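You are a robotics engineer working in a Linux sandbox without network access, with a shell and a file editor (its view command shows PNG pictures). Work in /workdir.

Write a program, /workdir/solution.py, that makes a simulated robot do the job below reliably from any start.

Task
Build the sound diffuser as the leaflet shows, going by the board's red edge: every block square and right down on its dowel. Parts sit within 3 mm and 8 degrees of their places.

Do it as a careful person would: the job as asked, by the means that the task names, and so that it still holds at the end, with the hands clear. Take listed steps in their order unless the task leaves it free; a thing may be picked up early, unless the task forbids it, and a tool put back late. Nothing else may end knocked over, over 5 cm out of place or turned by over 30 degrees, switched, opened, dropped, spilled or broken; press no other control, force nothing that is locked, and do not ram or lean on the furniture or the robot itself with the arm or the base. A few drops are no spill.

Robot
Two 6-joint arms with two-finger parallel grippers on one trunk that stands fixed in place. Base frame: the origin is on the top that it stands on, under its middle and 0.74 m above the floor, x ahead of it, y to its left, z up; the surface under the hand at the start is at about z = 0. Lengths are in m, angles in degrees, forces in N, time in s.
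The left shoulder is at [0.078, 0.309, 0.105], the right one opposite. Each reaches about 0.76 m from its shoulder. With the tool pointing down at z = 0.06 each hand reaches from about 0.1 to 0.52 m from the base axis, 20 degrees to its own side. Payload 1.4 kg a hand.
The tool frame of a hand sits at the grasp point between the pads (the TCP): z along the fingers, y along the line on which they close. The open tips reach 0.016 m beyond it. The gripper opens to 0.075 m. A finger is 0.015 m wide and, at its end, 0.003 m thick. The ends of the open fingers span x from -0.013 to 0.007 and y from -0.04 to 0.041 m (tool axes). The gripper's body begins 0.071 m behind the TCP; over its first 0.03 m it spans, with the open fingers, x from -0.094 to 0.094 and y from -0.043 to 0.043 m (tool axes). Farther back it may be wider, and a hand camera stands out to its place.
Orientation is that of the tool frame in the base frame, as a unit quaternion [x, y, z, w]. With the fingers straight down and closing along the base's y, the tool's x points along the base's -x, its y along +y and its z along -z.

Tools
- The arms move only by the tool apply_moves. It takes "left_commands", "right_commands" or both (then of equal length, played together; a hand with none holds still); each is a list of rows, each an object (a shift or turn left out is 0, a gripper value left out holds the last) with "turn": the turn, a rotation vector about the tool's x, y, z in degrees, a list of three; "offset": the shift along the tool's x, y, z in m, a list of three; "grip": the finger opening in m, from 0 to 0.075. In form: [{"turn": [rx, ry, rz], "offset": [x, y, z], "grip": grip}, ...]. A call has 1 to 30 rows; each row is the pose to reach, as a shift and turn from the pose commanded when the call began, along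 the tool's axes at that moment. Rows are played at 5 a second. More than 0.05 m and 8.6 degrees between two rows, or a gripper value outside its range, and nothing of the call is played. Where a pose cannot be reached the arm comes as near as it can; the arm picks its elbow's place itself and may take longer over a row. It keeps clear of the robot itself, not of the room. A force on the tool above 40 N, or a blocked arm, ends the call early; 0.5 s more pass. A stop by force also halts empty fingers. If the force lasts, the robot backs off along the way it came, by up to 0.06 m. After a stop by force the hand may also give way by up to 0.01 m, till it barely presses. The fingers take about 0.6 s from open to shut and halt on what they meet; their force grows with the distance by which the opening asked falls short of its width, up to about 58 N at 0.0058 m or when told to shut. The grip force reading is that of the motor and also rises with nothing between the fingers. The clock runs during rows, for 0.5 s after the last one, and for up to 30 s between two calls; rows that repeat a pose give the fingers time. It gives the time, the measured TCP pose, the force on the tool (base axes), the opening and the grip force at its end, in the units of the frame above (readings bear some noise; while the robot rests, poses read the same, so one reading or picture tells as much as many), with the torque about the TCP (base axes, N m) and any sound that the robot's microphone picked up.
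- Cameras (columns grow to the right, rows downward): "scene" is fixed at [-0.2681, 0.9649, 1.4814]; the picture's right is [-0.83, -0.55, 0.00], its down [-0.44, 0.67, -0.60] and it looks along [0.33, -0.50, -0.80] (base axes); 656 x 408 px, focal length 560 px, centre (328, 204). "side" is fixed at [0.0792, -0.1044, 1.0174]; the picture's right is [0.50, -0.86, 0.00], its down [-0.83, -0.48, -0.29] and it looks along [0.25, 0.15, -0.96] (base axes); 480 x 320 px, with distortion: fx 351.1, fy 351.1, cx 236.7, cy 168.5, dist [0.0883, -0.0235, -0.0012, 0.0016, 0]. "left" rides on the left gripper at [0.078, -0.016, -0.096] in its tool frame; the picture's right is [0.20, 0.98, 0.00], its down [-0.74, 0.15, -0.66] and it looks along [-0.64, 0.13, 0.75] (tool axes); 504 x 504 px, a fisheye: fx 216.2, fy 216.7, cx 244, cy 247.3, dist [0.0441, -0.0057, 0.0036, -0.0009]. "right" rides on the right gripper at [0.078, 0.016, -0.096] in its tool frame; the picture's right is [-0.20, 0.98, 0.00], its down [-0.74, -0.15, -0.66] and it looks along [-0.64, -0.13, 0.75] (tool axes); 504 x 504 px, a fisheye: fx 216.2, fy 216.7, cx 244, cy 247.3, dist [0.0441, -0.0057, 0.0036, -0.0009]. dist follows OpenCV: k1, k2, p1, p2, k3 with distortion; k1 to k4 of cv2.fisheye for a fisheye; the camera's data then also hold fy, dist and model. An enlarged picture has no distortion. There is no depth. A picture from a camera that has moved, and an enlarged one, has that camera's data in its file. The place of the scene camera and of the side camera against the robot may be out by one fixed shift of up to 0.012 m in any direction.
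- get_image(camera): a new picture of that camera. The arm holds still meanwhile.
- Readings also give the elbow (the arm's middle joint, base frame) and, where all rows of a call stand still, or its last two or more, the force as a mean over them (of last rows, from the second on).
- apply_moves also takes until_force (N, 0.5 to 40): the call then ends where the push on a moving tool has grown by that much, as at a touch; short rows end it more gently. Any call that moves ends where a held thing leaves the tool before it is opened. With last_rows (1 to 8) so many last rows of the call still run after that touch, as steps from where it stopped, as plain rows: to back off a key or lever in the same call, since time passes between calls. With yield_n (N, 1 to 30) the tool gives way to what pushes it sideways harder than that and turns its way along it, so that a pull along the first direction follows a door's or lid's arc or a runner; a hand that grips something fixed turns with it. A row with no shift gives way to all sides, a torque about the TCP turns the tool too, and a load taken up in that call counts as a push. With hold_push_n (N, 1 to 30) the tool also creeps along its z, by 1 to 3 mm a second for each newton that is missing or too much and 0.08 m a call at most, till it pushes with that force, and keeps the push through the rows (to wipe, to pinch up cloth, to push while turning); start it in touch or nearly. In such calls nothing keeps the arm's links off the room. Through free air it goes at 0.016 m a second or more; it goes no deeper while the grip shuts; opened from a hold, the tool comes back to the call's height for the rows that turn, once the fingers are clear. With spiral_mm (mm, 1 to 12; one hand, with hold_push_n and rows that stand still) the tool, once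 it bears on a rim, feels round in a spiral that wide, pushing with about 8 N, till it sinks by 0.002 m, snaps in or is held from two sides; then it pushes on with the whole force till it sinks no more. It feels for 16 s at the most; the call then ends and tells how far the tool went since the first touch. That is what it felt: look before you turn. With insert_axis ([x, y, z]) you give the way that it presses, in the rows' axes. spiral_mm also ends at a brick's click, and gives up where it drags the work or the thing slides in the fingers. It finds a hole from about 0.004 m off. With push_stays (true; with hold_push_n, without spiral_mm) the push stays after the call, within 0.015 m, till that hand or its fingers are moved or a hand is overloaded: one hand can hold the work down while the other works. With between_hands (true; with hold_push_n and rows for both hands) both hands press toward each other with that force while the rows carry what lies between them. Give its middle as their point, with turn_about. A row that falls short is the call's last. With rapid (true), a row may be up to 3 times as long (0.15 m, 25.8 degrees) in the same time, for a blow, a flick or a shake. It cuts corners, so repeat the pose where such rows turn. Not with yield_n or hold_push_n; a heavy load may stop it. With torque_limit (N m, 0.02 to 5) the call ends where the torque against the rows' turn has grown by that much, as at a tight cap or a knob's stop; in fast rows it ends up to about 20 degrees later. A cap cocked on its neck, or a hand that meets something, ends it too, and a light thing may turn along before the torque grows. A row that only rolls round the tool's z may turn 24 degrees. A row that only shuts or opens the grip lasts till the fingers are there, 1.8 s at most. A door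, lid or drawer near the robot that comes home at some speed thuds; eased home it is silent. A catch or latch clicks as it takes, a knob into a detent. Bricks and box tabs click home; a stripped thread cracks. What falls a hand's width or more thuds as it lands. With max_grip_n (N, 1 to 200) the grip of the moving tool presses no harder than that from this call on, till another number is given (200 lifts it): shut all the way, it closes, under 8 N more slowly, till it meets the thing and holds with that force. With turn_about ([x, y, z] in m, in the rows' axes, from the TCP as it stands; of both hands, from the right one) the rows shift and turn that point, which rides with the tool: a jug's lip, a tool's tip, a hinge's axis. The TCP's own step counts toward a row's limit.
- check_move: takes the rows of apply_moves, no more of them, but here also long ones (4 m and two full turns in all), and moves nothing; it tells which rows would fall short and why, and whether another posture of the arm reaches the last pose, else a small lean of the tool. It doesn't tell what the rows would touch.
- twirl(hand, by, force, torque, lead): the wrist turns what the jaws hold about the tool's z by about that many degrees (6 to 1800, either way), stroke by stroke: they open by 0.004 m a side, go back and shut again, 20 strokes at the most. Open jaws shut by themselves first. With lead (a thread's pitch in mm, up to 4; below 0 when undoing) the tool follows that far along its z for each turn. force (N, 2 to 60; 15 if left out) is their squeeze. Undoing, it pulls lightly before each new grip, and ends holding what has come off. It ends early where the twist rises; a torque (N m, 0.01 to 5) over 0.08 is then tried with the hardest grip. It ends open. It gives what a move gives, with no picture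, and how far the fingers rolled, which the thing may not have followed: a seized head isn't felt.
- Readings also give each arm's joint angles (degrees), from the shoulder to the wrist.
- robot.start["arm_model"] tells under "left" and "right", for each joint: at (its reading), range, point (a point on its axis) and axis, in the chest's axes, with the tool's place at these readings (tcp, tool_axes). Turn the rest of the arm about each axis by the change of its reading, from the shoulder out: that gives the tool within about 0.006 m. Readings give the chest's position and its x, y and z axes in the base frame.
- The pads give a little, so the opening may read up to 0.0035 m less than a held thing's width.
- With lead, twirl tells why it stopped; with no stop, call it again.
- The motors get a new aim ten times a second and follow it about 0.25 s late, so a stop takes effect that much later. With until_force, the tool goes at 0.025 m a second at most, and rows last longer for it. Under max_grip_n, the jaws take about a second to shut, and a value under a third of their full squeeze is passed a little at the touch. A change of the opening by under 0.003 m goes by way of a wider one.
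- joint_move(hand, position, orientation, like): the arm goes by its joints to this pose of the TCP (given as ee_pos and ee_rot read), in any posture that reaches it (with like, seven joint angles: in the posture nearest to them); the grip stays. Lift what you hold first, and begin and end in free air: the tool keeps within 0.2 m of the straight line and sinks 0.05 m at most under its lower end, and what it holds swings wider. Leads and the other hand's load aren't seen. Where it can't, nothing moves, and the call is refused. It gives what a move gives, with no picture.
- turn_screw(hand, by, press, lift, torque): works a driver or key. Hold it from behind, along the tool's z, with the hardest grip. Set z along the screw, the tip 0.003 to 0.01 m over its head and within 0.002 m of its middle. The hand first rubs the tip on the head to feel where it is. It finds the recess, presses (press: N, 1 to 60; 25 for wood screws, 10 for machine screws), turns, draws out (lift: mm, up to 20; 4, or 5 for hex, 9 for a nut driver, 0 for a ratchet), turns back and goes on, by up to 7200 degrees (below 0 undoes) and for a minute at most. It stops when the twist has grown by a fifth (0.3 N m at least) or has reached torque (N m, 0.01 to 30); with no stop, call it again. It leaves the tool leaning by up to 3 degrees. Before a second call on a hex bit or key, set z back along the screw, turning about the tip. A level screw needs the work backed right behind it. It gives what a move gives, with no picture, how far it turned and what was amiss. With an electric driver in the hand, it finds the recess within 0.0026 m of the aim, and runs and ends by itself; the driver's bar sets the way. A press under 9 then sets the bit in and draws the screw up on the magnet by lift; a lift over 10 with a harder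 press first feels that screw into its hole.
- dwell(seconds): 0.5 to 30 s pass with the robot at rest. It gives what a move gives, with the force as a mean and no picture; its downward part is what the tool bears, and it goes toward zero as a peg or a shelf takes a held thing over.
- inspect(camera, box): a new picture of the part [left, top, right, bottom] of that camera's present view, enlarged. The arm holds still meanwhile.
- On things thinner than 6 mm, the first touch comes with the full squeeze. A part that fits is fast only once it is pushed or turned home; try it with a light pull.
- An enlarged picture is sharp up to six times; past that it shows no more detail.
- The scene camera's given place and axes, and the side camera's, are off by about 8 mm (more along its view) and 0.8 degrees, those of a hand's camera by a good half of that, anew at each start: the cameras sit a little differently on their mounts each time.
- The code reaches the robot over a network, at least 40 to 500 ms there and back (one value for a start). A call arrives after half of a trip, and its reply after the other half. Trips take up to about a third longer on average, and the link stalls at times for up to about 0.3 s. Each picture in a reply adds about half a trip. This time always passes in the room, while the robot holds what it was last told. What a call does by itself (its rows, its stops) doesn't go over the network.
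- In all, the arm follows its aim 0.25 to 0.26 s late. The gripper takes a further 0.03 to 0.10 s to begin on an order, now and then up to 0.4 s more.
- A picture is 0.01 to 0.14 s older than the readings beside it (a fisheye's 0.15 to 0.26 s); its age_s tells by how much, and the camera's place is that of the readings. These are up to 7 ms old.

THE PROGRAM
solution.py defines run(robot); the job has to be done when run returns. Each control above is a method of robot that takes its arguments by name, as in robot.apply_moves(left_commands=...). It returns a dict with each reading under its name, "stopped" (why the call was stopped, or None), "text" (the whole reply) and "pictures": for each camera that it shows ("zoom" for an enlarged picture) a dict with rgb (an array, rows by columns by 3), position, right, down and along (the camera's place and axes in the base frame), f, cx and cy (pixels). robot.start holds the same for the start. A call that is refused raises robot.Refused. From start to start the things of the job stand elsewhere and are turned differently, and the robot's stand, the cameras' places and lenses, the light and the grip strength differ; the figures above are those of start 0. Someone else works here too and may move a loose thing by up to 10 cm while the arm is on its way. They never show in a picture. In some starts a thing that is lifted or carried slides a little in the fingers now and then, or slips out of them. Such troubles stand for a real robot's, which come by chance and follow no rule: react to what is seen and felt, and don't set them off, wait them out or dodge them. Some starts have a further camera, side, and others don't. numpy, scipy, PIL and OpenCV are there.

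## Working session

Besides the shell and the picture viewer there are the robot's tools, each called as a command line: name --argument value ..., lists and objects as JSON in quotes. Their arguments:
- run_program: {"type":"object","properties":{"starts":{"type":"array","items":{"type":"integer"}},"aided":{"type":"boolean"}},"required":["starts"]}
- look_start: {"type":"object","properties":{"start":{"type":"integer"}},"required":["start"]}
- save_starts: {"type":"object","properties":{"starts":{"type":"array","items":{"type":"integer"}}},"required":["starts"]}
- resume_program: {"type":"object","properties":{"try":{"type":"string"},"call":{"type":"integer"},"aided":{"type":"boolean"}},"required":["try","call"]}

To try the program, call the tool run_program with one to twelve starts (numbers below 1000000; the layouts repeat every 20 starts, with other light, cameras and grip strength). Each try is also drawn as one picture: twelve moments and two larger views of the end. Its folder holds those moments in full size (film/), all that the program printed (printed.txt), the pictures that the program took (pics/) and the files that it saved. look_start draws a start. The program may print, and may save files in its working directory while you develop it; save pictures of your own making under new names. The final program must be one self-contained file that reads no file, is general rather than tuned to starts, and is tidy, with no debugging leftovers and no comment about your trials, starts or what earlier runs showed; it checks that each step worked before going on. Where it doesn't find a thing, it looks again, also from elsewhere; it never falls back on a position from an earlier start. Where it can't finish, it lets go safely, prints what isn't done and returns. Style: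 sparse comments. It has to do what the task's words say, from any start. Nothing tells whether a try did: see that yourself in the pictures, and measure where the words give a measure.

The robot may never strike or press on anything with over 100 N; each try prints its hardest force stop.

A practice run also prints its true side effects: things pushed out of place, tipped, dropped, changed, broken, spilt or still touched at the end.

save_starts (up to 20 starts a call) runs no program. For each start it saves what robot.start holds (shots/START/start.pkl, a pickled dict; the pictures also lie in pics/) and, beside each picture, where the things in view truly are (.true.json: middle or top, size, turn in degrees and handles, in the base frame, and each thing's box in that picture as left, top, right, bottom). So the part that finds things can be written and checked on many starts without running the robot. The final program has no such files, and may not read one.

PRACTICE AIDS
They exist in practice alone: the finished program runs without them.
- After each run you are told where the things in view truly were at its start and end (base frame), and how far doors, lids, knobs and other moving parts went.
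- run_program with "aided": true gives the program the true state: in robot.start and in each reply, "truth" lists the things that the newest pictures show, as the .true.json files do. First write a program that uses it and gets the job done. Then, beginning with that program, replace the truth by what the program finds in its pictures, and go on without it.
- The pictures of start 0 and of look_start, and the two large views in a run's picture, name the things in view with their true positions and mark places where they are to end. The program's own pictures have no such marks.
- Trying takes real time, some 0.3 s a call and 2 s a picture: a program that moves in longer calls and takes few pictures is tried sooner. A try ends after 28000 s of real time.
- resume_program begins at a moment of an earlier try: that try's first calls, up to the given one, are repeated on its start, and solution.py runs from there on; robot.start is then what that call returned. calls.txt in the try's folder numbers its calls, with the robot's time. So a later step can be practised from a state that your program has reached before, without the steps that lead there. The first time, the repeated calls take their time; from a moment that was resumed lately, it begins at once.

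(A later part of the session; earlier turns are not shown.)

```bash
cd /workdir && cat src/1_geom.py src/2_vision.py
```

```text
"""Builds the sound diffuser: reads the leaflet's plan and sets each block on its dowel, shortest first."""
import functools
import itertools
from collections import namedtuple

import cv2
import numpy as np
from scipy.ndimage import uniform_filter
from scipy.optimize import least_squares
from scipy.spatial import cKDTree
from scipy.spatial.transform import Rotation

DEG = np.pi / 180
SHORT, MEDIUM, LONG, TALL, RED = range(5)
WOOD = TALL
NAMES = ("short", "medium", "long", "tall")
HEIGHTS = (0.030, 0.055, 0.080, 0.105)
SIDE = 0.038
CHAMFER = 0.0003
PITCH = 0.041
BOARD_HALF = np.array([0.14, 0.085])
BOARD_TOP = 0.021
STRIP = 0.015
PLAN_CELL = 0.02
DOWEL = 0.014
DOWEL_RADIUS = 0.004
CELLS = {(i, j): np.array([(i - 2.5) * PITCH, (j - 1) * PITCH + 0.0062, BOARD_TOP])
         for i in range(6) for j in range(3)}

SHOULDERS = {"left": np.array([0.06, 0.3, 0.105]), "right": np.array([0.06, -0.3, 0.105])}
LINKS = (0.02, 0.264, 0.25224, 0.074)
ELBOW_BEND = 13.761 * DEG
WRIST_TO_TCP = np.array([0.044, 0.0, 0.1663])
JOINT_LOW = np.array([-140, -60, 30, -88, -88, -118]) * DEG
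JOINT_HIGH = np.array([140, 118, 165, 88, 88, 118]) * DEG


# ---------------------------------------------------------------- geometry

def rot_x(a):
    c, s = np.cos(a), np.sin(a)
    return np.array([[1, 0, 0], [0, c, -s], [0, s, c]])


def rot_y(a):
    c, s = np.cos(a), np.sin(a)
    return np.array([[c, 0, s], [0, 1, 0], [-s, 0, c]])


def rot_z(a):
    c, s = np.cos(a), np.sin(a)
    return np.array([[c, -s, 0], [s, c, 0], [0, 0, 1]])


def pose(R=None, p=(0, 0, 0)):
    T = np.eye(4)
    T[:3, 3] = p
    if R is not None:
        T[:3, :3] = R
    return T


def poses(turns, places):
    """Every turn at every place."""
    T = np.tile(np.eye(4), (len(turns), len(places), 1, 1))
    T[..., :3, :3], T[..., :3, 3] = np.array(turns)[:, None], places
    return T.reshape(-1, 4, 4)


def inv(T):
    return pose(T[:3, :3].T, -T[:3, :3].T @ T[:3, 3])


def apply(T, points):
    return np.asarray(points) @ T[:3, :3].T + T[:3, 3]


def from_twist(v):
    return pose(cv2.Rodrigues(np.array(v[3:], float))[0], v[:3])


def to_twist(T):
    return np.r_[T[:3, 3], Rotation.from_matrix(T[:3, :3]).as_rotvec()]


def blend(A, B, t):
    return A @ from_twist(to_twist(inv(A) @ B) * t)


def in_steps(stops, shift, turn):
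    """Poses from the first stop, which is left out, through the others, no farther apart than this."""
    steps = []
    for a, b in zip(stops, stops[1:]):
        v = to_twist(inv(a) @ b)
        count = int(max(norm(v[:3]) / shift, norm(v[3:]) / turn)) + 1
        steps += [blend(a, b, (i + 1) / count) for i in range(count)]
    return steps


def raised(T, dz):
    return pose(p=(0, 0, dz)) @ T


def yaw_of(T):
    return np.arctan2(T[1, 0], T[0, 0])


def levelled(T, z=0.0):
    return pose(rot_z(yaw_of(T)), (T[0, 3], T[1, 3], z))


def wrap(a, period=2 * np.pi):
    return (a + period / 2) % period - period / 2


def norm(v):
    return np.linalg.norm(v, axis=-1)


def unit(v):
    return v / (norm(v)[..., None] + 1e-12)


def spread(mm, deg):
    """Covariance of a twist from its standard deviations."""
    return np.diag(np.r_[np.full(3, 1e-3) * mm, np.full(3, DEG) * deg] ** 2)


def carry_spread(T, cov):
    """Covariance of a twist about frame T, given in the frame that T stands in."""
    R, p = T[:3, :3], T[:3, 3]
    A = np.block([[R, np.cross(p, R.T).T], [np.zeros((3, 3)), R]])
    return A @ cov @ A.T


def tool_pose(p, heading, tilt):
    """Fingers down, leaning by tilt toward heading, closing across the heading."""
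    return pose(rot_z(heading) @ rot_y(np.pi - tilt), p)


def heading_of(T):
    return np.arctan2(-T[0, 1], T[1, 1])


def tilt_of(T):
    return np.arctan2(-T[2, 0], -T[2, 2])


def forward(hand, q):
    a, b = q[1] + q[2] - ELBOW_BEND, q[1] + q[2] + q[3]
    r = LINKS[0] + LINKS[1] * np.sin(q[1]) + LINKS[2] * np.sin(a) + LINKS[3] * np.sin(b)
    z = LINKS[1] * np.cos(q[1]) + LINKS[2] * np.cos(a) + LINKS[3] * np.cos(b)
    R = rot_z(q[0]) @ rot_y(b) @ rot_x(q[4]) @ rot_z(q[5])
    return pose(R, SHOULDERS[hand] + [r * np.cos(q[0]), r * np.sin(q[0]), z] + R @ WRIST_TO_TCP)


def inverse(hand, T):
    """Joint angles for a tool pose; beyond reach the elbow comes out past its limit."""
    R = T[:3, :3]
    w = T[:3, 3] - R @ WRIST_TO_TCP - SHOULDERS[hand]
    q0 = np.arctan2(w[1], w[0])
    M = rot_z(-q0) @ R
    pitch = np.arctan2(M[0, 2], M[2, 2]) % (2 * np.pi)
    r = np.hypot(w[0], w[1]) - LINKS[0] - LINKS[3] * np.sin(pitch)
    z = w[2] - LINKS[3] * np.cos(pitch)
    k = (r * r + z * z - LINKS[1] ** 2 - LINKS[2] ** 2) / (2 * LINKS[1] * LINKS[2])
    bend = np.arccos(max(k, -1)) if k < 1 else -k
    q1 = np.arctan2(r, z) - np.arctan2(LINKS[2] * np.sin(bend), LINKS[1] + LINKS[2] * k)
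    q2 = bend + ELBOW_BEND
    return np.array([q0, q1, q2, pitch - q1 - q2, np.arcsin(np.clip(-M[1, 2], -1, 1)), np.arctan2(M[1, 0], M[1, 1])])


def link_points(hand, q):
    upper, lower = (rot_z(q[0]) @ rot_y(a)[:, 2] for a in (q[1], q[1] + q[2] - ELBOW_BEND))
    shoulder = SHOULDERS[hand] + LINKS[0] * rot_z(q[0])[:, 0]
    points = [shoulder + d * upper for d in (0.15, 0.2, LINKS[1])]
    return points + [points[-1] + d * lower for d in (0.08, 0.16, LINKS[2])]


def joint_margin(q):
    return min((q - JOINT_LOW).min(), (JOINT_HIGH - q).min())


class Box:
    def __init__(self, T, half):
        self.T, self.half = T, np.asarray(half, float)

    @property
    def middle(self):
        return self.T[:3, 3]

    def distance(self, points):
        d = np.abs(apply(inv(self.T), points)) - self.half
        return norm(np.maximum(d, 0)) + np.minimum(d.max(-1), 0)

    def entry(self, eye, rays, grow):
        """At what multiple of each ray the box is met; infinite where it is missed."""
        o, d = apply(inv(self.T), eye), rays @ self.T[:3, :3]
        d[np.abs(d) < 1e-9] = 1e-9
        a, b = (-self.half - grow - o) / d, (self.half + grow - o) / d
        near, far = np.minimum(a, b).max(-1), np.maximum(a, b).min(-1)
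        return np.where((near < far) & (far > 0), near, np.inf)

    def lattice(self, counts=(2, 2, 2)):
        """Points through the box; by default its corners."""
        return apply(self.T, np.array(list(itertools.product(*(np.linspace(-1, 1, n) for n in counts)))) * self.half)

    def top(self):
        return self.middle[2] + np.abs(self.T[2, :3]) @ self.half

    def bottom(self):
        return self.middle[2] - np.abs(self.T[2, :3]) @ self.half


class Post:
    def __init__(self, place, radius, height):
        self.place, self.radius, self.height = place[:2], radius, height

    def distance(self, points):
        d = np.stack([norm(points[..., :2] - self.place) - self.radius, points[..., 2] - self.height], -1)
        return norm(np.maximum(d, 0)) + np.minimum(d.max(-1), 0)


class Cloud:
    def __init__(self, points):
        self.tree = cKDTree(points)

    def distance(self, points):
        return np.minimum(self.tree.query(points, distance_upper_bound=0.07)[0], 1.0)


def block_half(kind):
    return np.array([SIDE, SIDE, HEIGHTS[kind]]) / 2


class Block(Box):
    """Its frame is at its middle, with the hole at the -z end."""

    def __init__(self, kind, T):
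        super().__init__(T, block_half(kind))
        self.kind = kind
        self.cell = self.on_board = None
        self.doubt = None

    def upright(self):
        return self.T[2, 2] > 0.8

    def resting_frame(self):
        """The quarter turns of its frame that bring its z nearest to the vertical."""
        turns = [rot_x(a * DEG) for a in (0, 90, 180, 270)] + [rot_y(a * DEG) for a in (90, 270)]
        return max(turns, key=lambda S: self.T[2, :3] @ S[:, 2]).round()

    def gap(self, others):
        skin = self.lattice((5, 5, 7))
        return min((other.distance(skin).min() for other in others), default=1.0)


# ---------------------------------------------------------------- pictures

def ramp(x, zero, one):
    return np.clip((x - zero) / (one - zero), 0, 1)


def as_bytes(shares):
    return (np.asarray(shares, np.float32) * 255 + 0.5).astype(np.uint8)


def sample(image, uv):
    """The values at these places; an image of bytes reads from 0 to 1."""
    flat = np.nan_to_num(uv).reshape(-1, 2).astype(np.float32)
    count = len(flat)
    padded = np.zeros((count // 1024 + 1, 1024, 2), np.float32)
    padded.reshape(-1, 2)[:count] = flat
    out = cv2.remap(image, padded, None, cv2.INTER_LINEAR, borderMode=cv2.BORDER_CONSTANT)
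    out = out.reshape(-1, *image.shape[2:])[:count].reshape(*uv.shape[:-1], *image.shape[2:])
    return out / np.float32(255) if image.dtype == np.uint8 else out


class View:
    """A picture with its lens, its pose T, and the mask of pixels that show the room."""

    def __init__(self, picture, balance=(1, 1, 1)):
        self.rgb = np.ascontiguousarray(picture["rgb"], np.uint8)
        self.size = np.array(self.rgb.shape[1::-1])
        self.focal = np.array([picture["f"], picture.get("fy", picture["f"])])
        self.centre = np.array([picture["cx"], picture["cy"]]) - 0.5
        self.lens = picture.get("model")
        self.dist = [float(k) for k in picture.get("dist", ())]
        u, _, vt = np.linalg.svd(np.c_[picture["right"], picture["down"], picture["along"]])
        self.T = pose(u @ vt, picture["position"])
        self.frame = np.zeros(self.rgb.shape[:2], bool)
        self.frame[2:-2, 2:-2] = True
        if self.lens == "fisheye":
            rows, cols = np.indices(self.frame.shape)
            self.frame &= np.hypot(cols - self.centre[0], rows - self.centre[1]) <= 0.49 * self.size[0]
        self.free = np.float32(self.frame)
        self.set_balance(balance)
        self._ridges = None

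    def smooth(self):
        return cv2.GaussianBlur(np.float32(self.rgb), (0, 0), 1.0) * self.balance + 4

    def set_balance(self, balance):
        """Makes a map for each paint: black, orange, green, bare wood and red."""
        self.balance = np.float32(balance)
        smooth = self.smooth()
        r, g, b = np.moveaxis(np.log(smooth), 2, 0)
        warm, yellow = r - g, g - b
        level = smooth.max(2) / np.percentile(smooth.max(2)[self.free > 0], 75)
        # Hue tells little in the dark, and black paint looks grey where it glares.
        lit = 1 / (1 + 22 / smooth[..., 1])
        grey = ramp(lit * np.abs(warm - 0.04), 0.22, 0.12) * ramp(lit * np.abs(yellow - 0.05), 0.28, 0.17)
        self.paint = as_bytes([
            grey * np.maximum(ramp(level, 0.85, 0.5), 0.3),
            ramp(warm, 0.36, 0.48) * ramp(yellow - 0.3 * warm, 0.0, 0.15),
            ramp(-warm, 0.08, 0.2) * ramp(yellow - warm, 0.3, 0.5) * ramp(yellow, 0.03, 0.15),
            ramp(warm, 0.0, 0.08) * ramp(warm, 0.5, 0.38) * ramp(yellow - 0.6 * warm, 0.11, 0.2),
            ramp(warm, 0.45, 0.65) * ramp(yellow - 0.3 * warm, 0.15, 0.0)])

    @property
    def eye(self):
        return self.T[:3, 3]

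    def to_pixels(self, X):
        x, y, z, k = X[..., 0], X[..., 1], X[..., 2], self.dist
        if self.lens == "fisheye":
            r = np.sqrt(x * x + y * y) + 1e-9
            t = np.minimum(np.arctan2(r, z), 1.55)
            s = t * t
            gain = t * (1 + s * (k[0] + s * (k[1] + s * (k[2] + s * k[3])))) / r
        else:
            gain = 1 / np.maximum(z, 1e-4)
            if k:
                s = np.minimum((x * x + y * y) * gain * gain, 2)
                gain = gain * (1 + s * (k[0] + s * k[1]))
        return np.stack([x * gain * float(self.focal[0]) + float(self.centre[0]),
                         y * gain * float(self.focal[1]) + float(self.centre[1])], -1)

    def project(self, points):
        return self.to_pixels(apply(inv(self.T), points))

    def rays(self, uv):
        """Directions in the room of a fisheye's pixels."""
        d = (np.asarray(uv) - self.centre) / self.focal
        angles = np.linspace(0, 1.55, 60)
        radii = (self.to_pixels(np.c_[np.sin(angles), 0 * angles, np.cos(angles)]) - self.centre)[:, 0] / self.focal[0]
        angle = np.interp(norm(d), radii, angles)[..., None]
        return np.concatenate([np.sin(angle) * unit(d), np.cos(angle)], -1) @ self.T[:3, :3].T

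    def depth(self, obstacles):
        """How far each pixel sees before it meets the hand or an obstacle."""
        depth = self.free * 10
        for box in obstacles:
            inside = cv2.fillConvexPoly(np.zeros(depth.shape, np.uint8), self.outline(box.lattice()), 1)
            rows, cols = np.nonzero(cv2.dilate(inside, np.ones((7, 7))))
            reach = box.entry(self.eye, self.rays(np.c_[cols, rows]), 0.001)
            depth[rows, cols] = np.minimum(depth[rows, cols], reach)
        return depth

    def shows(self, points, obstacles=(), grow=0.001):
        seen = sample(self.free, self.project(points)) > 0.9
        for box in obstacles:
            seen &= box.entry(self.eye, points - self.eye, grow) > 1
        return seen

    def outline(self, points):
        """Picture outline of the convex body with these corners."""
        steps = np.linspace(0, 1, 7)[:, None, None, None]
        dense = (points[:, None] * steps + points[None] * (1 - steps)).reshape(-1, 3)
        return cv2.convexHull(np.clip(self.project(dense), -5000, 5000).round().astype(np.int32))

    def slope(self):
        image = np.sqrt(self.smooth() + 12)
        return np.sqrt(sum((cv2.Sobel(image, cv2.CV_32F, 1 - d, d, scale=1 / 8) ** 2).sum(2) for d in (0, 1)))

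    def ridges(self):
        """Edge strength for eight directions of an edge."""
        if self._ridges is None:
            image = np.sqrt(self.smooth() + 12)
            gx, gy = (cv2.Sobel(image, cv2.CV_32F, 1 - d, d, scale=1 / 8) for d in (0, 1))
            xx, xy, yy = (cv2.GaussianBlur(m.sum(2), (0, 0), 0.7) for m in (gx * gx, gx * gy, gy * gy))
            around = cv2.dilate(np.sqrt(xx + yy), np.ones((5, 5)))
            maps = []
            for a in np.arange(8) * np.pi / 8:
                c, s = float(np.cos(a)), float(np.sin(a))
                across = np.sqrt(np.abs(xx * s * s - 2 * xy * s * c + yy * c * c))
                along = np.sqrt(np.abs(xx * c * c + 2 * xy * s * c + yy * s * s))
                maps.append(as_bytes(np.clip(1.25 * (across - along) / (around + 0.07), 0, 1)))
            self._ridges = np.array(maps)
        return self._ridges

    def edges_near(self, uv, normal, paint, reach):
        """The three likeliest edges across each point, with the given paint behind them: offsets and weights."""
        steps = np.arange(-reach - 3, reach + 3.1, 0.5)
        line = uv[:, None] + normal[:, None] * steps[:, None]
        tangent = (normal[:, ::-1] * [1, -1])[:, None]
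        profile = sum(sample(self.rgb, line + t * tangent) for t in (-1.8, -0.6, 0.6, 1.8)) * 255 / 4
        jump = norm(profile[:, 4:] + profile[:, 3:-1] - profile[:, 1:-3] - profile[:, :-4])[:, 3:-3] / 2
        before, here, after = jump[:, :-2], jump[:, 1:-1], jump[:, 2:]
        offset = steps[6:-6] + 0.5 * np.clip((before - after) / (2 * (before - 2 * here + after) - 1e-6), -1, 1)
< truncated lines 401-531 >
    return Fit([view], lambda v, P: unhidden(v, board_marks(v, P, CELLS), ()), T, cov, reaches)


def moved_poses(view, T, marks, count=6):
    """The shifts and turns on the table of a model at T that best fit the paint beside its marks."""
    marks = marks[marks[:, 9] >= 0]
    marks = marks[::len(marks) // 120 + 1]
    tried = poses([rot_z(a * DEG) @ T[:3, :3] for a in range(-33, 34, 3)],
                  T[:3, 3] + grid((-0.12, -0.12), (0.121, 0.121), 0.005, 0).reshape(-1, 3))
    seen = (inv(view.T) @ tried).astype(np.float32)
    score = np.zeros(len(tried))
    for paint, (step, weight) in itertools.product(set(marks[:, 9]), ((0.005, 1.0), (-0.005, -0.6))):
        own = marks[marks[:, 9] == paint]
        points = apply(inv(T), own[:, :3] + step * own[:, 6:9]).astype(np.float32)
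        uv = view.to_pixels(points @ seen[:, :3, :3].transpose(0, 2, 1) + seen[:, None, :3, 3])
        score += weight * sample((view.paint[int(paint)] / 255 - 0.4) * view.free, uv).sum(1) / np.sqrt(len(own))
    return tried[np.argsort(-score)[:count]]


def pose_evidence(view, depth, kind, tried):
    """For a block at each pose: sums of edge match, edge weight, paint match and paint weight."""
    half, axes = block_half(kind), np.eye(3)
    seen = (inv(view.T) @ tried).astype(np.float32)
    turns, middles = seen[:, :3, :3], seen[:, :3, 3]
    eye = -np.einsum("nij,ni->nj", turns, middles)
    ridges, total = view.ridges(), np.zeros((4, len(tried)))

    def pixels(chosen, points):
        X = np.tensordot(turns[chosen], np.float32(points), (2, 1)).transpose(0, 2, 1) + middles[chosen, None]
        uv = view.to_pixels(X)
        cols, rows = np.moveaxis(np.clip(uv + 0.5, 0, view.size - 1).astype(np.int32), 2, 0)
        return uv, rows, cols, norm(X) < depth[rows, cols]

    along = np.array([-0.75, -0.25, 0.25, 0.75])[:, None]
    for (i, j, k), si, sj in itertools.product(((0, 1, 2), (0, 2, 1), (1, 2, 0)), (-1, 1), (-1, 1)):
        chosen = (si * eye[:, i] > half[i]) | (sj * eye[:, j] > half[j])
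        middle = si * half[i] * axes[i] + sj * half[j] * axes[j]
        uv, rows, cols, shown = pixels(chosen, middle + along * half[k] * axes[k])
        run = uv[:, -1] - uv[:, 0]
        way = np.round(np.arctan2(run[:, 1], run[:, 0]) * 8 / np.pi).astype(int) % 8
        at_foot = tried[chosen, 2, :3] @ middle < -0.01
        weight = shown * (np.minimum(norm(run) / 20, 1) * np.where(at_foot, 0.5, 1))[:, None]
        total[:2, chosen] += (ridges[way[:, None], rows, cols] * weight).sum(1) / 255, weight.sum(1)
    for (i, j, k), s in itertools.product(((0, 1, 2), (1, 2, 0), (2, 0, 1)), (-1, 1)):
        facing = (s * eye[:, i] - half[i]) / norm(eye)
        chosen = facing > 0.15
        spots = ((0, 0), (-0.7, -0.7), (-0.7, 0.7), (0.7, -0.7), (0.7, 0.7))
        _, rows, cols, shown = pixels(chosen, [half * (s * axes[i] + a * axes[j] + b * axes[k]) for a, b in spots])
        weight = shown * (facing[chosen] / norm(eye[chosen]))[:, None]
        total[2:, chosen] += (view.paint[kind][rows, cols] * weight).sum(1) / 255, weight.sum(1)
    return total


class Judge:
    """Scores poses of a block, 0 to 1, by the edges and the paint in some views."""

    def __init__(self, views, obstacles):
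        self.obstacles = obstacles
        self.depths = {view: view.depth(obstacles) for view in views}
        self.views = views

    def scores(self, kind, tried):
        edge, edge_weight, paint, paint_weight = sum(pose_evidence(v, self.depths[v], kind, tried) for v in self.views)
        return edge / (edge_weight + 3) * np.sqrt(paint / (paint_weight + 1))

    def best(self, kind, tried):
        scores = self.scores(kind, tried)
        return float(scores.max()), tried[scores.argmax()]

    def fit(self, kind, T, cov, reaches=(3, 2)):
        return fit_block(self.views, kind, T, cov, self.obstacles, reaches)

    def standing(self, kind, middle, radius):
        """The best upright block within the radius of a point: (score, fit)."""
        places = middle + grid((-radius, -radius), (radius + 1e-4, radius + 1e-4), 0.003, 0).reshape(-1, 3)
        _, T = self.best(kind, poses([rot_z(a * DEG) for a in range(0, 90, 9)], places))
        turns = [T[:3, :3] @ rot_z(a * DEG) for a in (-6, -3, 0, 3, 6)]
        score, T = self.best(kind, poses(turns, Box(T, (0.0024, 0.0024, 0.0036)).lattice((5, 5, 5))))
        return score, self.fit(kind, T, spread(2, (0.4, 0.4, 4)))

    def anyhow(self, kind, point, radius):
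        """The best block, turned any way, within the radius of a point: (score, fit), if there is its paint."""
        step = 0.005
        space = np.array([grid(point - radius, point + radius, step, z) for z in np.arange(0.005, 0.2, step)])
        paint, weight = 0, 0.2
        for view in self.views:
            uv = view.project(space)
            shown = norm(space - view.eye) < sample(self.depths[view], uv)
            paint, weight = paint + shown * sample(view.paint[kind], uv), weight + shown
        fill = uniform_filter(paint / weight * (weight > 2), 5) * (space[..., 2] > 0.012)
        if fill.max() < 0.35:
            return 0.0, None
        rng, count = np.random.default_rng(0), 40000
        chance = np.exp(14 * fill.ravel()) * (fill.ravel() > 0.6 * fill.max())
        tried = poses([np.eye(3)], space.reshape(-1, 3)[rng.choice(fill.size, count, p=chance / chance.sum())])
        angles = rng.uniform(0, 360, (count, 3))
        angles[::2, 1:] = rng.choice((0, 90, 90), (count // 2, 2))
        tried[:, :3, :3] = Rotation.from_euler("ZYZ", angles, degrees=True).as_matrix()
        scores = self.scores(kind, tried)
        for kept, size in zip(np.geomspace(400, 10, 10).astype(int), np.geomspace(1, 0.12, 10)):
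            moves = poses([np.eye(3)], rng.normal(0, 0.003 * size, (30, 3)))
            moves[:, :3, :3] = Rotation.from_rotvec(rng.normal(0, 8 * DEG * size, (30, 3))).as_matrix()
            moves[0] = np.eye(4)
            family = tried[np.argsort(-scores)[:kept], None] @ moves
            scores = self.scores(kind, family.reshape(-1, 4, 4)).reshape(kept, -1)
            scores *= family[..., 2, 3] - np.abs(family[..., 2, :3]) @ block_half(kind) > -0.006
            tried, scores = family[np.arange(kept), scores.argmax(1)], scores.max(1)
        return float(scores.max()), self.fit(kind, tried[scores.argmax()], spread(2, 3))


def fit_block(views, kind, T, cov, obstacles, reaches=(6, 3, 2)):
    def marks(view, P):
        return unhidden(view, box_marks(view, P, block_half(kind), kind), obstacles, 0.002)

    return Fit(views, marks, T, cov, reaches)


def hole_at_top(views, block, obstacles):
    """Above 0 where the block's ends, as far as they are seen, tell that the hole is at its +z end."""
    circle = np.array([rot_z(a)[:, 0] for a in np.arange(16) * np.pi / 8])
    vote = 0.0
    for view, end in itertools.product(views, (-1, 1)):
        middles = grid((-0.003, -0.003), (0.0031, 0.0031), 0.001, end * block.half[2]).reshape(-1, 1, 3)
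        inner, outer = (apply(block.T, middles + circle * radius) for radius in (0.0025, 0.007))
        sight = view.eye - inner.mean((0, 1))
        facing = end * unit(sight) @ block.T[:3, 2]
        if facing > 0.38 and view.shows(outer.reshape(-1, 3), obstacles).all():
            dark, light = (np.log(sample(view.smooth(), view.project(ring)).sum(-1)) for ring in (inner, outer))
            step = np.percentile(light - dark, 25, axis=1).max()
            print("    hole", end, round(step, 2), round(facing, 2), round(norm(sight), 2))  # DBG
            vote += end * np.clip(step / (0.09 + 0.2 * abs(block.T[2, 2])) - 1, -1, 2) * facing * 0.15 / norm(sight)
    return vote


def nearest_views(views, point, obstacles, count):
    probes = point + grid((-0.012, -0.012), (0.013, 0.013), 0.012, 0).reshape(-1, 3)
    worth = [view.shows(probes, obstacles).mean() * -unit(point - view.eye)[2] / norm(point - view.eye)
             for view in views]
    return [views[i] for i in np.argsort(worth)[::-1][:count] if worth[i] > 0.4]


def standing_candidates(views, kind, low, high):
    """Places where the paint in the views fits an upright block of this kind, best first."""
    step, fill, weight = 0.005, 0, 1e-3
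    for view in views:
        for share, z in ((1.0, HEIGHTS[kind]), (0.5, HEIGHTS[kind] / 2), (0.5, 0.008)):
            plane = grid(low, high, step, z)
            uv = view.project(plane)
            w = share * sample(view.free, uv) * ramp(norm(plane - view.eye), 0.65, 0.3) ** 2
            fill, weight = fill + w * sample(view.paint[kind], uv), weight + w
    fill = cv2.blur(fill / (weight + 0.05), (7, 7))
    places = []
    while fill.max() > 0.4 and len(places) < 40:
        row, col = np.unravel_index(fill.argmax(), fill.shape)
        places.append(plane[row, col, :2])
        cv2.circle(fill, (int(col), int(row)), 6, 0, -1)
    return places


def clutter(views, blocks, board, low, high):
    """Points on the table where the views show edges, as of a tray's rim, or that they do not show."""
    plane = grid(low, high, 0.003, 0.005)
    edges, weight = 0, 1e-6
    for view in views:
        slope, uv, distance = view.slope(), view.project(plane), norm(plane - view.eye)
        sharp = slope > max(0.22, 3 * np.median(slope[view.free > 0]))
        w = (distance < sample(view.depth(blocks + [board]), uv)) * ramp(distance, 0.6, 0.25) ** 2
        edges, weight = edges + w * sample(cv2.dilate(np.float32(sharp), np.ones((3, 3))), uv), weight + w
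    points = plane[(edges > 0.5 * weight) | (weight < 0.02)]
    between = [Post((a.middle + b.middle) / 2, 0.018, 0.1) for a, b in itertools.combinations(blocks, 2)
               if norm((a.middle - b.middle)[:2]) < 0.115]
    points = points[np.min([thing.distance(points) for thing in blocks + between + [board]], 0) > 0.012]
    return np.vstack([points, points + [0, 0, 0.005]])


# ---------------------------------------------------------------- the leaflet

def sheet_boxes(view):
    """Picture boxes round the large patches of white paper, largest first."""
    smooth = view.smooth()
    level = smooth.min(2) * (smooth[..., 0] > 0.95 * smooth[..., 2]) * view.free
    white = (level > 0.72 * np.percentile(level, 99)) & (level > 0.7 * smooth.max(2))
    white = cv2.morphologyEx(white.astype(np.uint8), cv2.MORPH_CLOSE, np.ones((5, 5)))
    stats = cv2.connectedComponentsWithStats(white)[2][1:]
    return [(x, y, x + w, y + h) for x, y, w, h, area in stats[np.argsort(-stats[:, 4])[:2]] if area > 1500]


def tiles(view, threshold):
    """Even-coloured parallelograms in a picture: their middles and their two sides."""
    even = cv2.morphologyEx((view.slope() < threshold).astype(np.uint8), cv2.MORPH_OPEN, np.ones((3, 3)))
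    found = []
    for contour in cv2.findContours(even, cv2.RETR_LIST, cv2.CHAIN_APPROX_NONE)[0]:
        area = -cv2.contourArea(contour, True)
        hull = cv2.convexHull(contour)
        quad = cv2.approxPolyDP(hull, 0.06 * cv2.arcLength(hull, True), True)[:, 0].astype(float)
        if 40 < area < 8000 and len(quad) == 4 and area > 0.8 * cv2.contourArea(hull):
            m = cv2.moments(hull)
            sides = np.array([quad[1] - quad[0] + quad[2] - quad[3], quad[3] - quad[0] + quad[2] - quad[1]]) / 2
            sides *= np.sqrt(area / max(abs(np.linalg.det(sides)), 1))
            found.append((np.array([m["m10"], m["m01"]]) / m["m00"], sides + 6 * unit(sides)))
    return found


def map_points(H, points):
    return cv2.perspectiveTransform(np.float64(points).reshape(1, -1, 2), H)[0]


def grow_lattice(middles, seed, sides):
    """Homography from (column, row) of a six by three lattice of tiles to the picture."""
    H = np.vstack([np.c_[sides.T, seed], [0, 0, 1]])
    for radius in (1, 2, 3, 5, 6):
        if H is None or abs(np.linalg.det(H)) < 1e-6:
            return None
        place = map_points(np.linalg.inv(H), middles)
        index = place.round()
        on = (np.abs(place - index).max(1) < (0.3 if radius < 3 else 0.17)) & (np.abs(index).max(1) <= radius)
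        if on.sum() < 4 or np.ptp(index[on], axis=0).min() < 1:
            return None
        if on.sum() < 12:
            H = np.vstack([np.linalg.lstsq(np.c_[index[on], np.ones(on.sum())], middles[on], rcond=None)[0].T,
                           [0, 0, 1]])
        else:
            H = cv2.findHomography(index[on], middles[on])[0]
    index = index[on] - index[on].min(0)
    if len(index) < 15 or sorted(index.max(0)) != [2, 5]:
        return None
    return cv2.findHomography(index[:, ::1 if index[:, 0].max() == 5 else -1].copy(), middles[on])[0]


def read_plan(view):
    """The leaflet's view from above: kinds by cell, rows counted from the red edge, and its homography."""
    patch = grid((-0.25, -0.25), (0.26, 0.26), 0.125, 0).reshape(-1, 3)[:, :2]
    margin = grid((0, -1.6), (5, -0.6), 0.05, 0).reshape(-1, 3)[:, :2]
    flip_rows, flip_columns = np.array([[1, 0, 0], [0, -1, 2], [0, 0, 1]]), np.array([[-1, 0, 5], [0, 1, 0], [0, 0, 1]])
    for threshold in (0.2, 0.3, 0.13, 0.4):
        found = tiles(view, threshold)
        middles = np.array([middle for middle, _ in found])
        for seed, sides in found:
            H = grow_lattice(middles, seed, sides)
            if H is None:
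                continue
            red = [sample(view.paint[RED], map_points(G, margin)).mean() for G in (H, H @ flip_rows)]
            if max(red) < 0.05 or min(red) > 0.3 * max(red):
                continue
            H = H @ flip_rows if red[1] > red[0] else H
            o, x, y = map_points(H, [(0, 0), (1, 0), (0, 1)])
            H = H @ flip_columns if np.linalg.det([x - o, y - o]) > 0 else H
            colours = {cell: np.median(sample(view.smooth(), map_points(H, patch + cell)), 0) for cell in CELLS}
            brightest = max(colour[0] for colour in colours.values())
            plan = {}
            for cell, (r, g, b) in colours.items():
                plan[cell] = (LONG if g > 1.2 * r else MEDIUM if r > 1.42 * g
                              else TALL if r > 0.6 * brightest else SHORT)
            if len(set(plan.values())) == 4:
                return plan, H
    return None, None


def leaflet_box(view, H):
    """Where the leaflet stands, from the plan on it."""
    cells = np.array(list(CELLS), float)
    K = np.array([[view.focal[0], 0, view.centre[0]], [0, view.focal[1], view.centre[1]], [0, 0, 1]])
    _, turns, shifts, _ = cv2.solvePnPGeneric(np.c_[cells * PLAN_CELL, np.zeros(len(cells))], map_points(H, cells), K,
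                                              None, flags=cv2.SOLVEPNP_IPPE)
    T = min((view.T @ from_twist(np.r_[shift.ravel(), turn.ravel()]) for turn, shift in zip(turns, shifts)),
            key=lambda P: norm(view.project(apply(P, np.c_[cells * PLAN_CELL, np.zeros(len(cells))]))
                               - map_points(H, cells)).mean() + abs(P[2, 0]))
    return Box(T @ pose(p=(-0.079, 0.105, -0.03)), (0.23, 0.17, 0.036))
```

```bash
cd /workdir && sed -n 140,280p src/2_vision.py
```

```text
        profile = sum(sample(self.rgb, line + t * tangent) for t in (-1.8, -0.6, 0.6, 1.8)) * 255 / 4
        jump = norm(profile[:, 4:] + profile[:, 3:-1] - profile[:, 1:-3] - profile[:, :-4])[:, 3:-3] / 2
        before, here, after = jump[:, :-2], jump[:, 1:-1], jump[:, 2:]
        offset = steps[6:-6] + 0.5 * np.clip((before - after) / (2 * (before - 2 * here + after) - 1e-6), -1, 1)
        behind = np.ones(here.shape)
        for p in set(paint) - {-1}:
            behind[paint == p] = sample(self.paint[p], line[paint == p, 1:-11])
        strength = (here / (3 + 0.06 * profile.mean(2)[:, 6:-6])) ** 2
        weight = strength / (1 + strength) * np.sqrt(here / (here.max(1, keepdims=True) + 1e-6))
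        weight *= (here >= before) * (here > after) * (0.1 + 0.9 * behind) * sample(self.free, line[:, 6:-6])
        best = np.argsort(-weight, 1)[:, :3]
        return np.take_along_axis(offset, best, 1), np.take_along_axis(weight, best, 1)


# ---------------------------------------------------------------- fitting models to edges

def edge_marks(view, T, a, b, inward, paint):
    """Marks along an edge, one to a row: place, direction, way into the face (all in the room), paint."""
    a, b = apply(T, [a, b])
    count = int(np.clip(norm(b - a) / norm((a + b) / 2 - view.eye) * view.focal[0] / 4
                        * norm(np.cross(unit(b - a), unit(a - view.eye))), 2, 40))
    t = 0.05 + 0.9 * (np.arange(count)[:, None] + 0.5) / count
    return np.c_[a + t * (b - a), np.tile(np.r_[unit(b - a), T[:3, :3] @ inward, paint], (count, 1))]


def box_marks(view, T, half, paint, feet=True):
    eye = apply(inv(T), view.eye)
    axes, marks = np.eye(3), [np.zeros((0, 10))]
    for (i, j, k), si, sj in itertools.product(((0, 1, 2), (0, 2, 1), (1, 2, 0)), (-1, 1), (-1, 1)):
        if j == 2 and sj < 0 and not feet:
            continue
        middle = si * half[i] * axes[i] + sj * half[j] * axes[j]
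        u, v = si * eye[i] - half[i], sj * eye[j] - half[j]
        pixels = view.focal[0] * np.hypot(u, v) / norm(eye - middle)
        width_i = pixels * (np.arctan2(u, v) - np.arctan2(u, v + 2 * half[j])) if u > 0 else 0
        width_j = pixels * (np.arctan2(v, u) - np.arctan2(v, u + 2 * half[i])) if v > 0 else 0
        if max(width_i, width_j) < 3 or 0.4 < min(width_i, width_j) < 3:
            continue
        inward = -sj * axes[j] if width_i > width_j else -si * axes[i]
        share = 0.5 if min(u, v) > 0 else float(abs(u) > abs(v))
        middle -= CHAMFER * (share * si * axes[i] + (1 - share) * sj * axes[j])
        marks.append(edge_marks(view, T, middle - half[k] * axes[k], middle + half[k] * axes[k], inward, paint))
    return np.vstack(marks)


def board_marks(view, T, bare_cells):
    x, y, z = BOARD_HALF[0], BOARD_HALF[1], BOARD_TOP
    marks = [edge_marks(view, T, (-x, y, z), (x, y, z), (0, -1, 0), WOOD),
             edge_marks(view, T, (-x, -y, z), (x, -y, z), (0, 1, 0), RED),
             edge_marks(view, T, (-x, STRIP - y, z), (x, STRIP - y, z), (0, -1, 0), RED)]
    for s in (-1, 1):
        marks.append(edge_marks(view, T, (s * x, STRIP - y, z), (s * x, y, z), (-s, 0, 0), WOOD))
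        marks.append(edge_marks(view, T, (s * x, -y, z), (s * x, STRIP - y, z), (-s, 0, 0), RED))
    up = T[:3, 2]
    for cell in bare_cells:
        foot = apply(T, CELLS[cell])
        sight = foot - view.eye
        if abs(unit(sight) @ up) < 0.9 and DOWEL_RADIUS * view.focal[0] > 2.5 * norm(sight):
            side = unit(np.cross(sight, up))
            marks += [np.r_[foot + s * DOWEL_RADIUS * side + 0.005 * up, up, -s * side, -1][None] for s in (-1, 1)]
    return np.vstack(marks)


def unhidden(view, marks, obstacles, grow=0.001):
    return marks[view.shows(marks[:, :3], obstacles, grow)]


class Fit:
    """Moves a model, whose pose T has the covariance cov, till its marks lie on edges in the views."""

    def __init__(self, views, marks_of, T, cov, reaches=(8, 4, 2)):
        prior = np.linalg.inv(cov)
        self.T, self.cov, self.twist, self.support, self.count = T, cov, np.zeros(6), 0.0, 0
        for reach in reaches:
            parts = [self._measure(view, marks_of(view, self.T), reach) for view in views]
            parts = [part for part in parts if part]
            if not parts:
                self.support, self.count = 0.0, 0
                return
            J, offset, weight = (np.concatenate(column) for column in zip(*parts))
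            step = np.zeros(6)
            for sigma in np.geomspace(reach * 0.6, max(0.45, reach * 0.15), 8):
                share = weight * np.exp(-0.5 * ((offset - (J @ step)[:, None]) / sigma) ** 2)
                share /= share.sum(1, keepdims=True) + 0.15
                information = J.T @ (J * share.sum(1)[:, None]) + prior
                step = np.linalg.solve(information, J.T @ (share * offset).sum(1) - prior @ self.twist)
            self.T = self.T @ from_twist(step)
            self.twist = to_twist(inv(T) @ self.T)
            self.cov = np.linalg.inv(information)
            self.count = len(J)
            self.support = ramp((weight * (np.abs(offset - (J @ step)[:, None]) < 1)).max(1), 0.1, 0.4).mean()

    def _measure(self, view, marks, reach):
        if not len(marks):
            return None
        points = marks[:, :3]
        uv = view.project(points)
        slope = np.stack([view.project(points + 1e-5 * axis) - uv for axis in np.eye(3)], -1) / 1e-5
        normal = unit(np.einsum("nij,nj->ni", slope, marks[:, 3:6]))[:, ::-1] * [1, -1]
        pull = np.einsum("ni,nij->nj", normal, slope)
        outward = np.where((pull * marks[:, 6:9]).sum(1) > 0, -1, 1)[:, None]
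        pull = pull * outward @ self.T[:3, :3]
        J = np.c_[pull, np.cross(apply(inv(self.T), points), pull)]
        return (J, *view.edges_near(uv, normal * outward, marks[:, 9].astype(int), reach))


# ---------------------------------------------------------------- searching

def grid(low, high, step, z):
    x, y = np.meshgrid(np.arange(low[0], high[0], step), np.arange(low[1], high[1], step))
    return np.stack([x, y, np.full_like(x, z)], -1)


def find_bare_board(view):
    """Best match of a wooden rectangle with a red long edge: (score, pose)."""
    step = 0.004
    plane = grid((-0.1, -0.7), (0.8, 0.8), step, BOARD_TOP)
    uv = view.project(plane)
    wood, red = (sample(view.paint[paint], uv) * sample(view.free, uv) for paint in (WOOD, RED))
    red = cv2.dilate(red, np.ones((3, 3)))
    local = grid((-0.2, -0.2), (0.201, 0.201), step, 0)
    best = (0.0, None)
    for yaw in np.arange(0, 360, 4) * DEG:
        x, y, _ = np.moveaxis(local @ rot_z(yaw), 2, 0)
        out = np.maximum(np.abs(x) - BOARD_HALF[0], np.abs(y) - BOARD_HALF[1])
        strip = (out < 0) & (y < STRIP - BOARD_HALF[1])
        top, rim = (out < 0) & ~strip, (out > 0) & (out < 0.025)
        score = (np.maximum(cv2.filter2D(wood, -1, top / top.sum() - 0.7 * rim / rim.sum()), 0)
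                 * cv2.filter2D(red, -1, strip / strip.sum()))
        if score.max() > best[0]:
            best = (float(score.max()), pose(rot_z(yaw), plane.reshape(-1, 3)[score.argmax()] * [1, 1, 0]))
    return best


def fit_bare_board(view, T, cov, reaches):
    return Fit([view], lambda v, P: unhidden(v, board_marks(v, P, CELLS), ()), T, cov, reaches)


def moved_poses(view, T, marks, count=6):
    """The shifts and turns on the table of a model at T that best fit the paint beside its marks."""
    marks = marks[marks[:, 9] >= 0]
```

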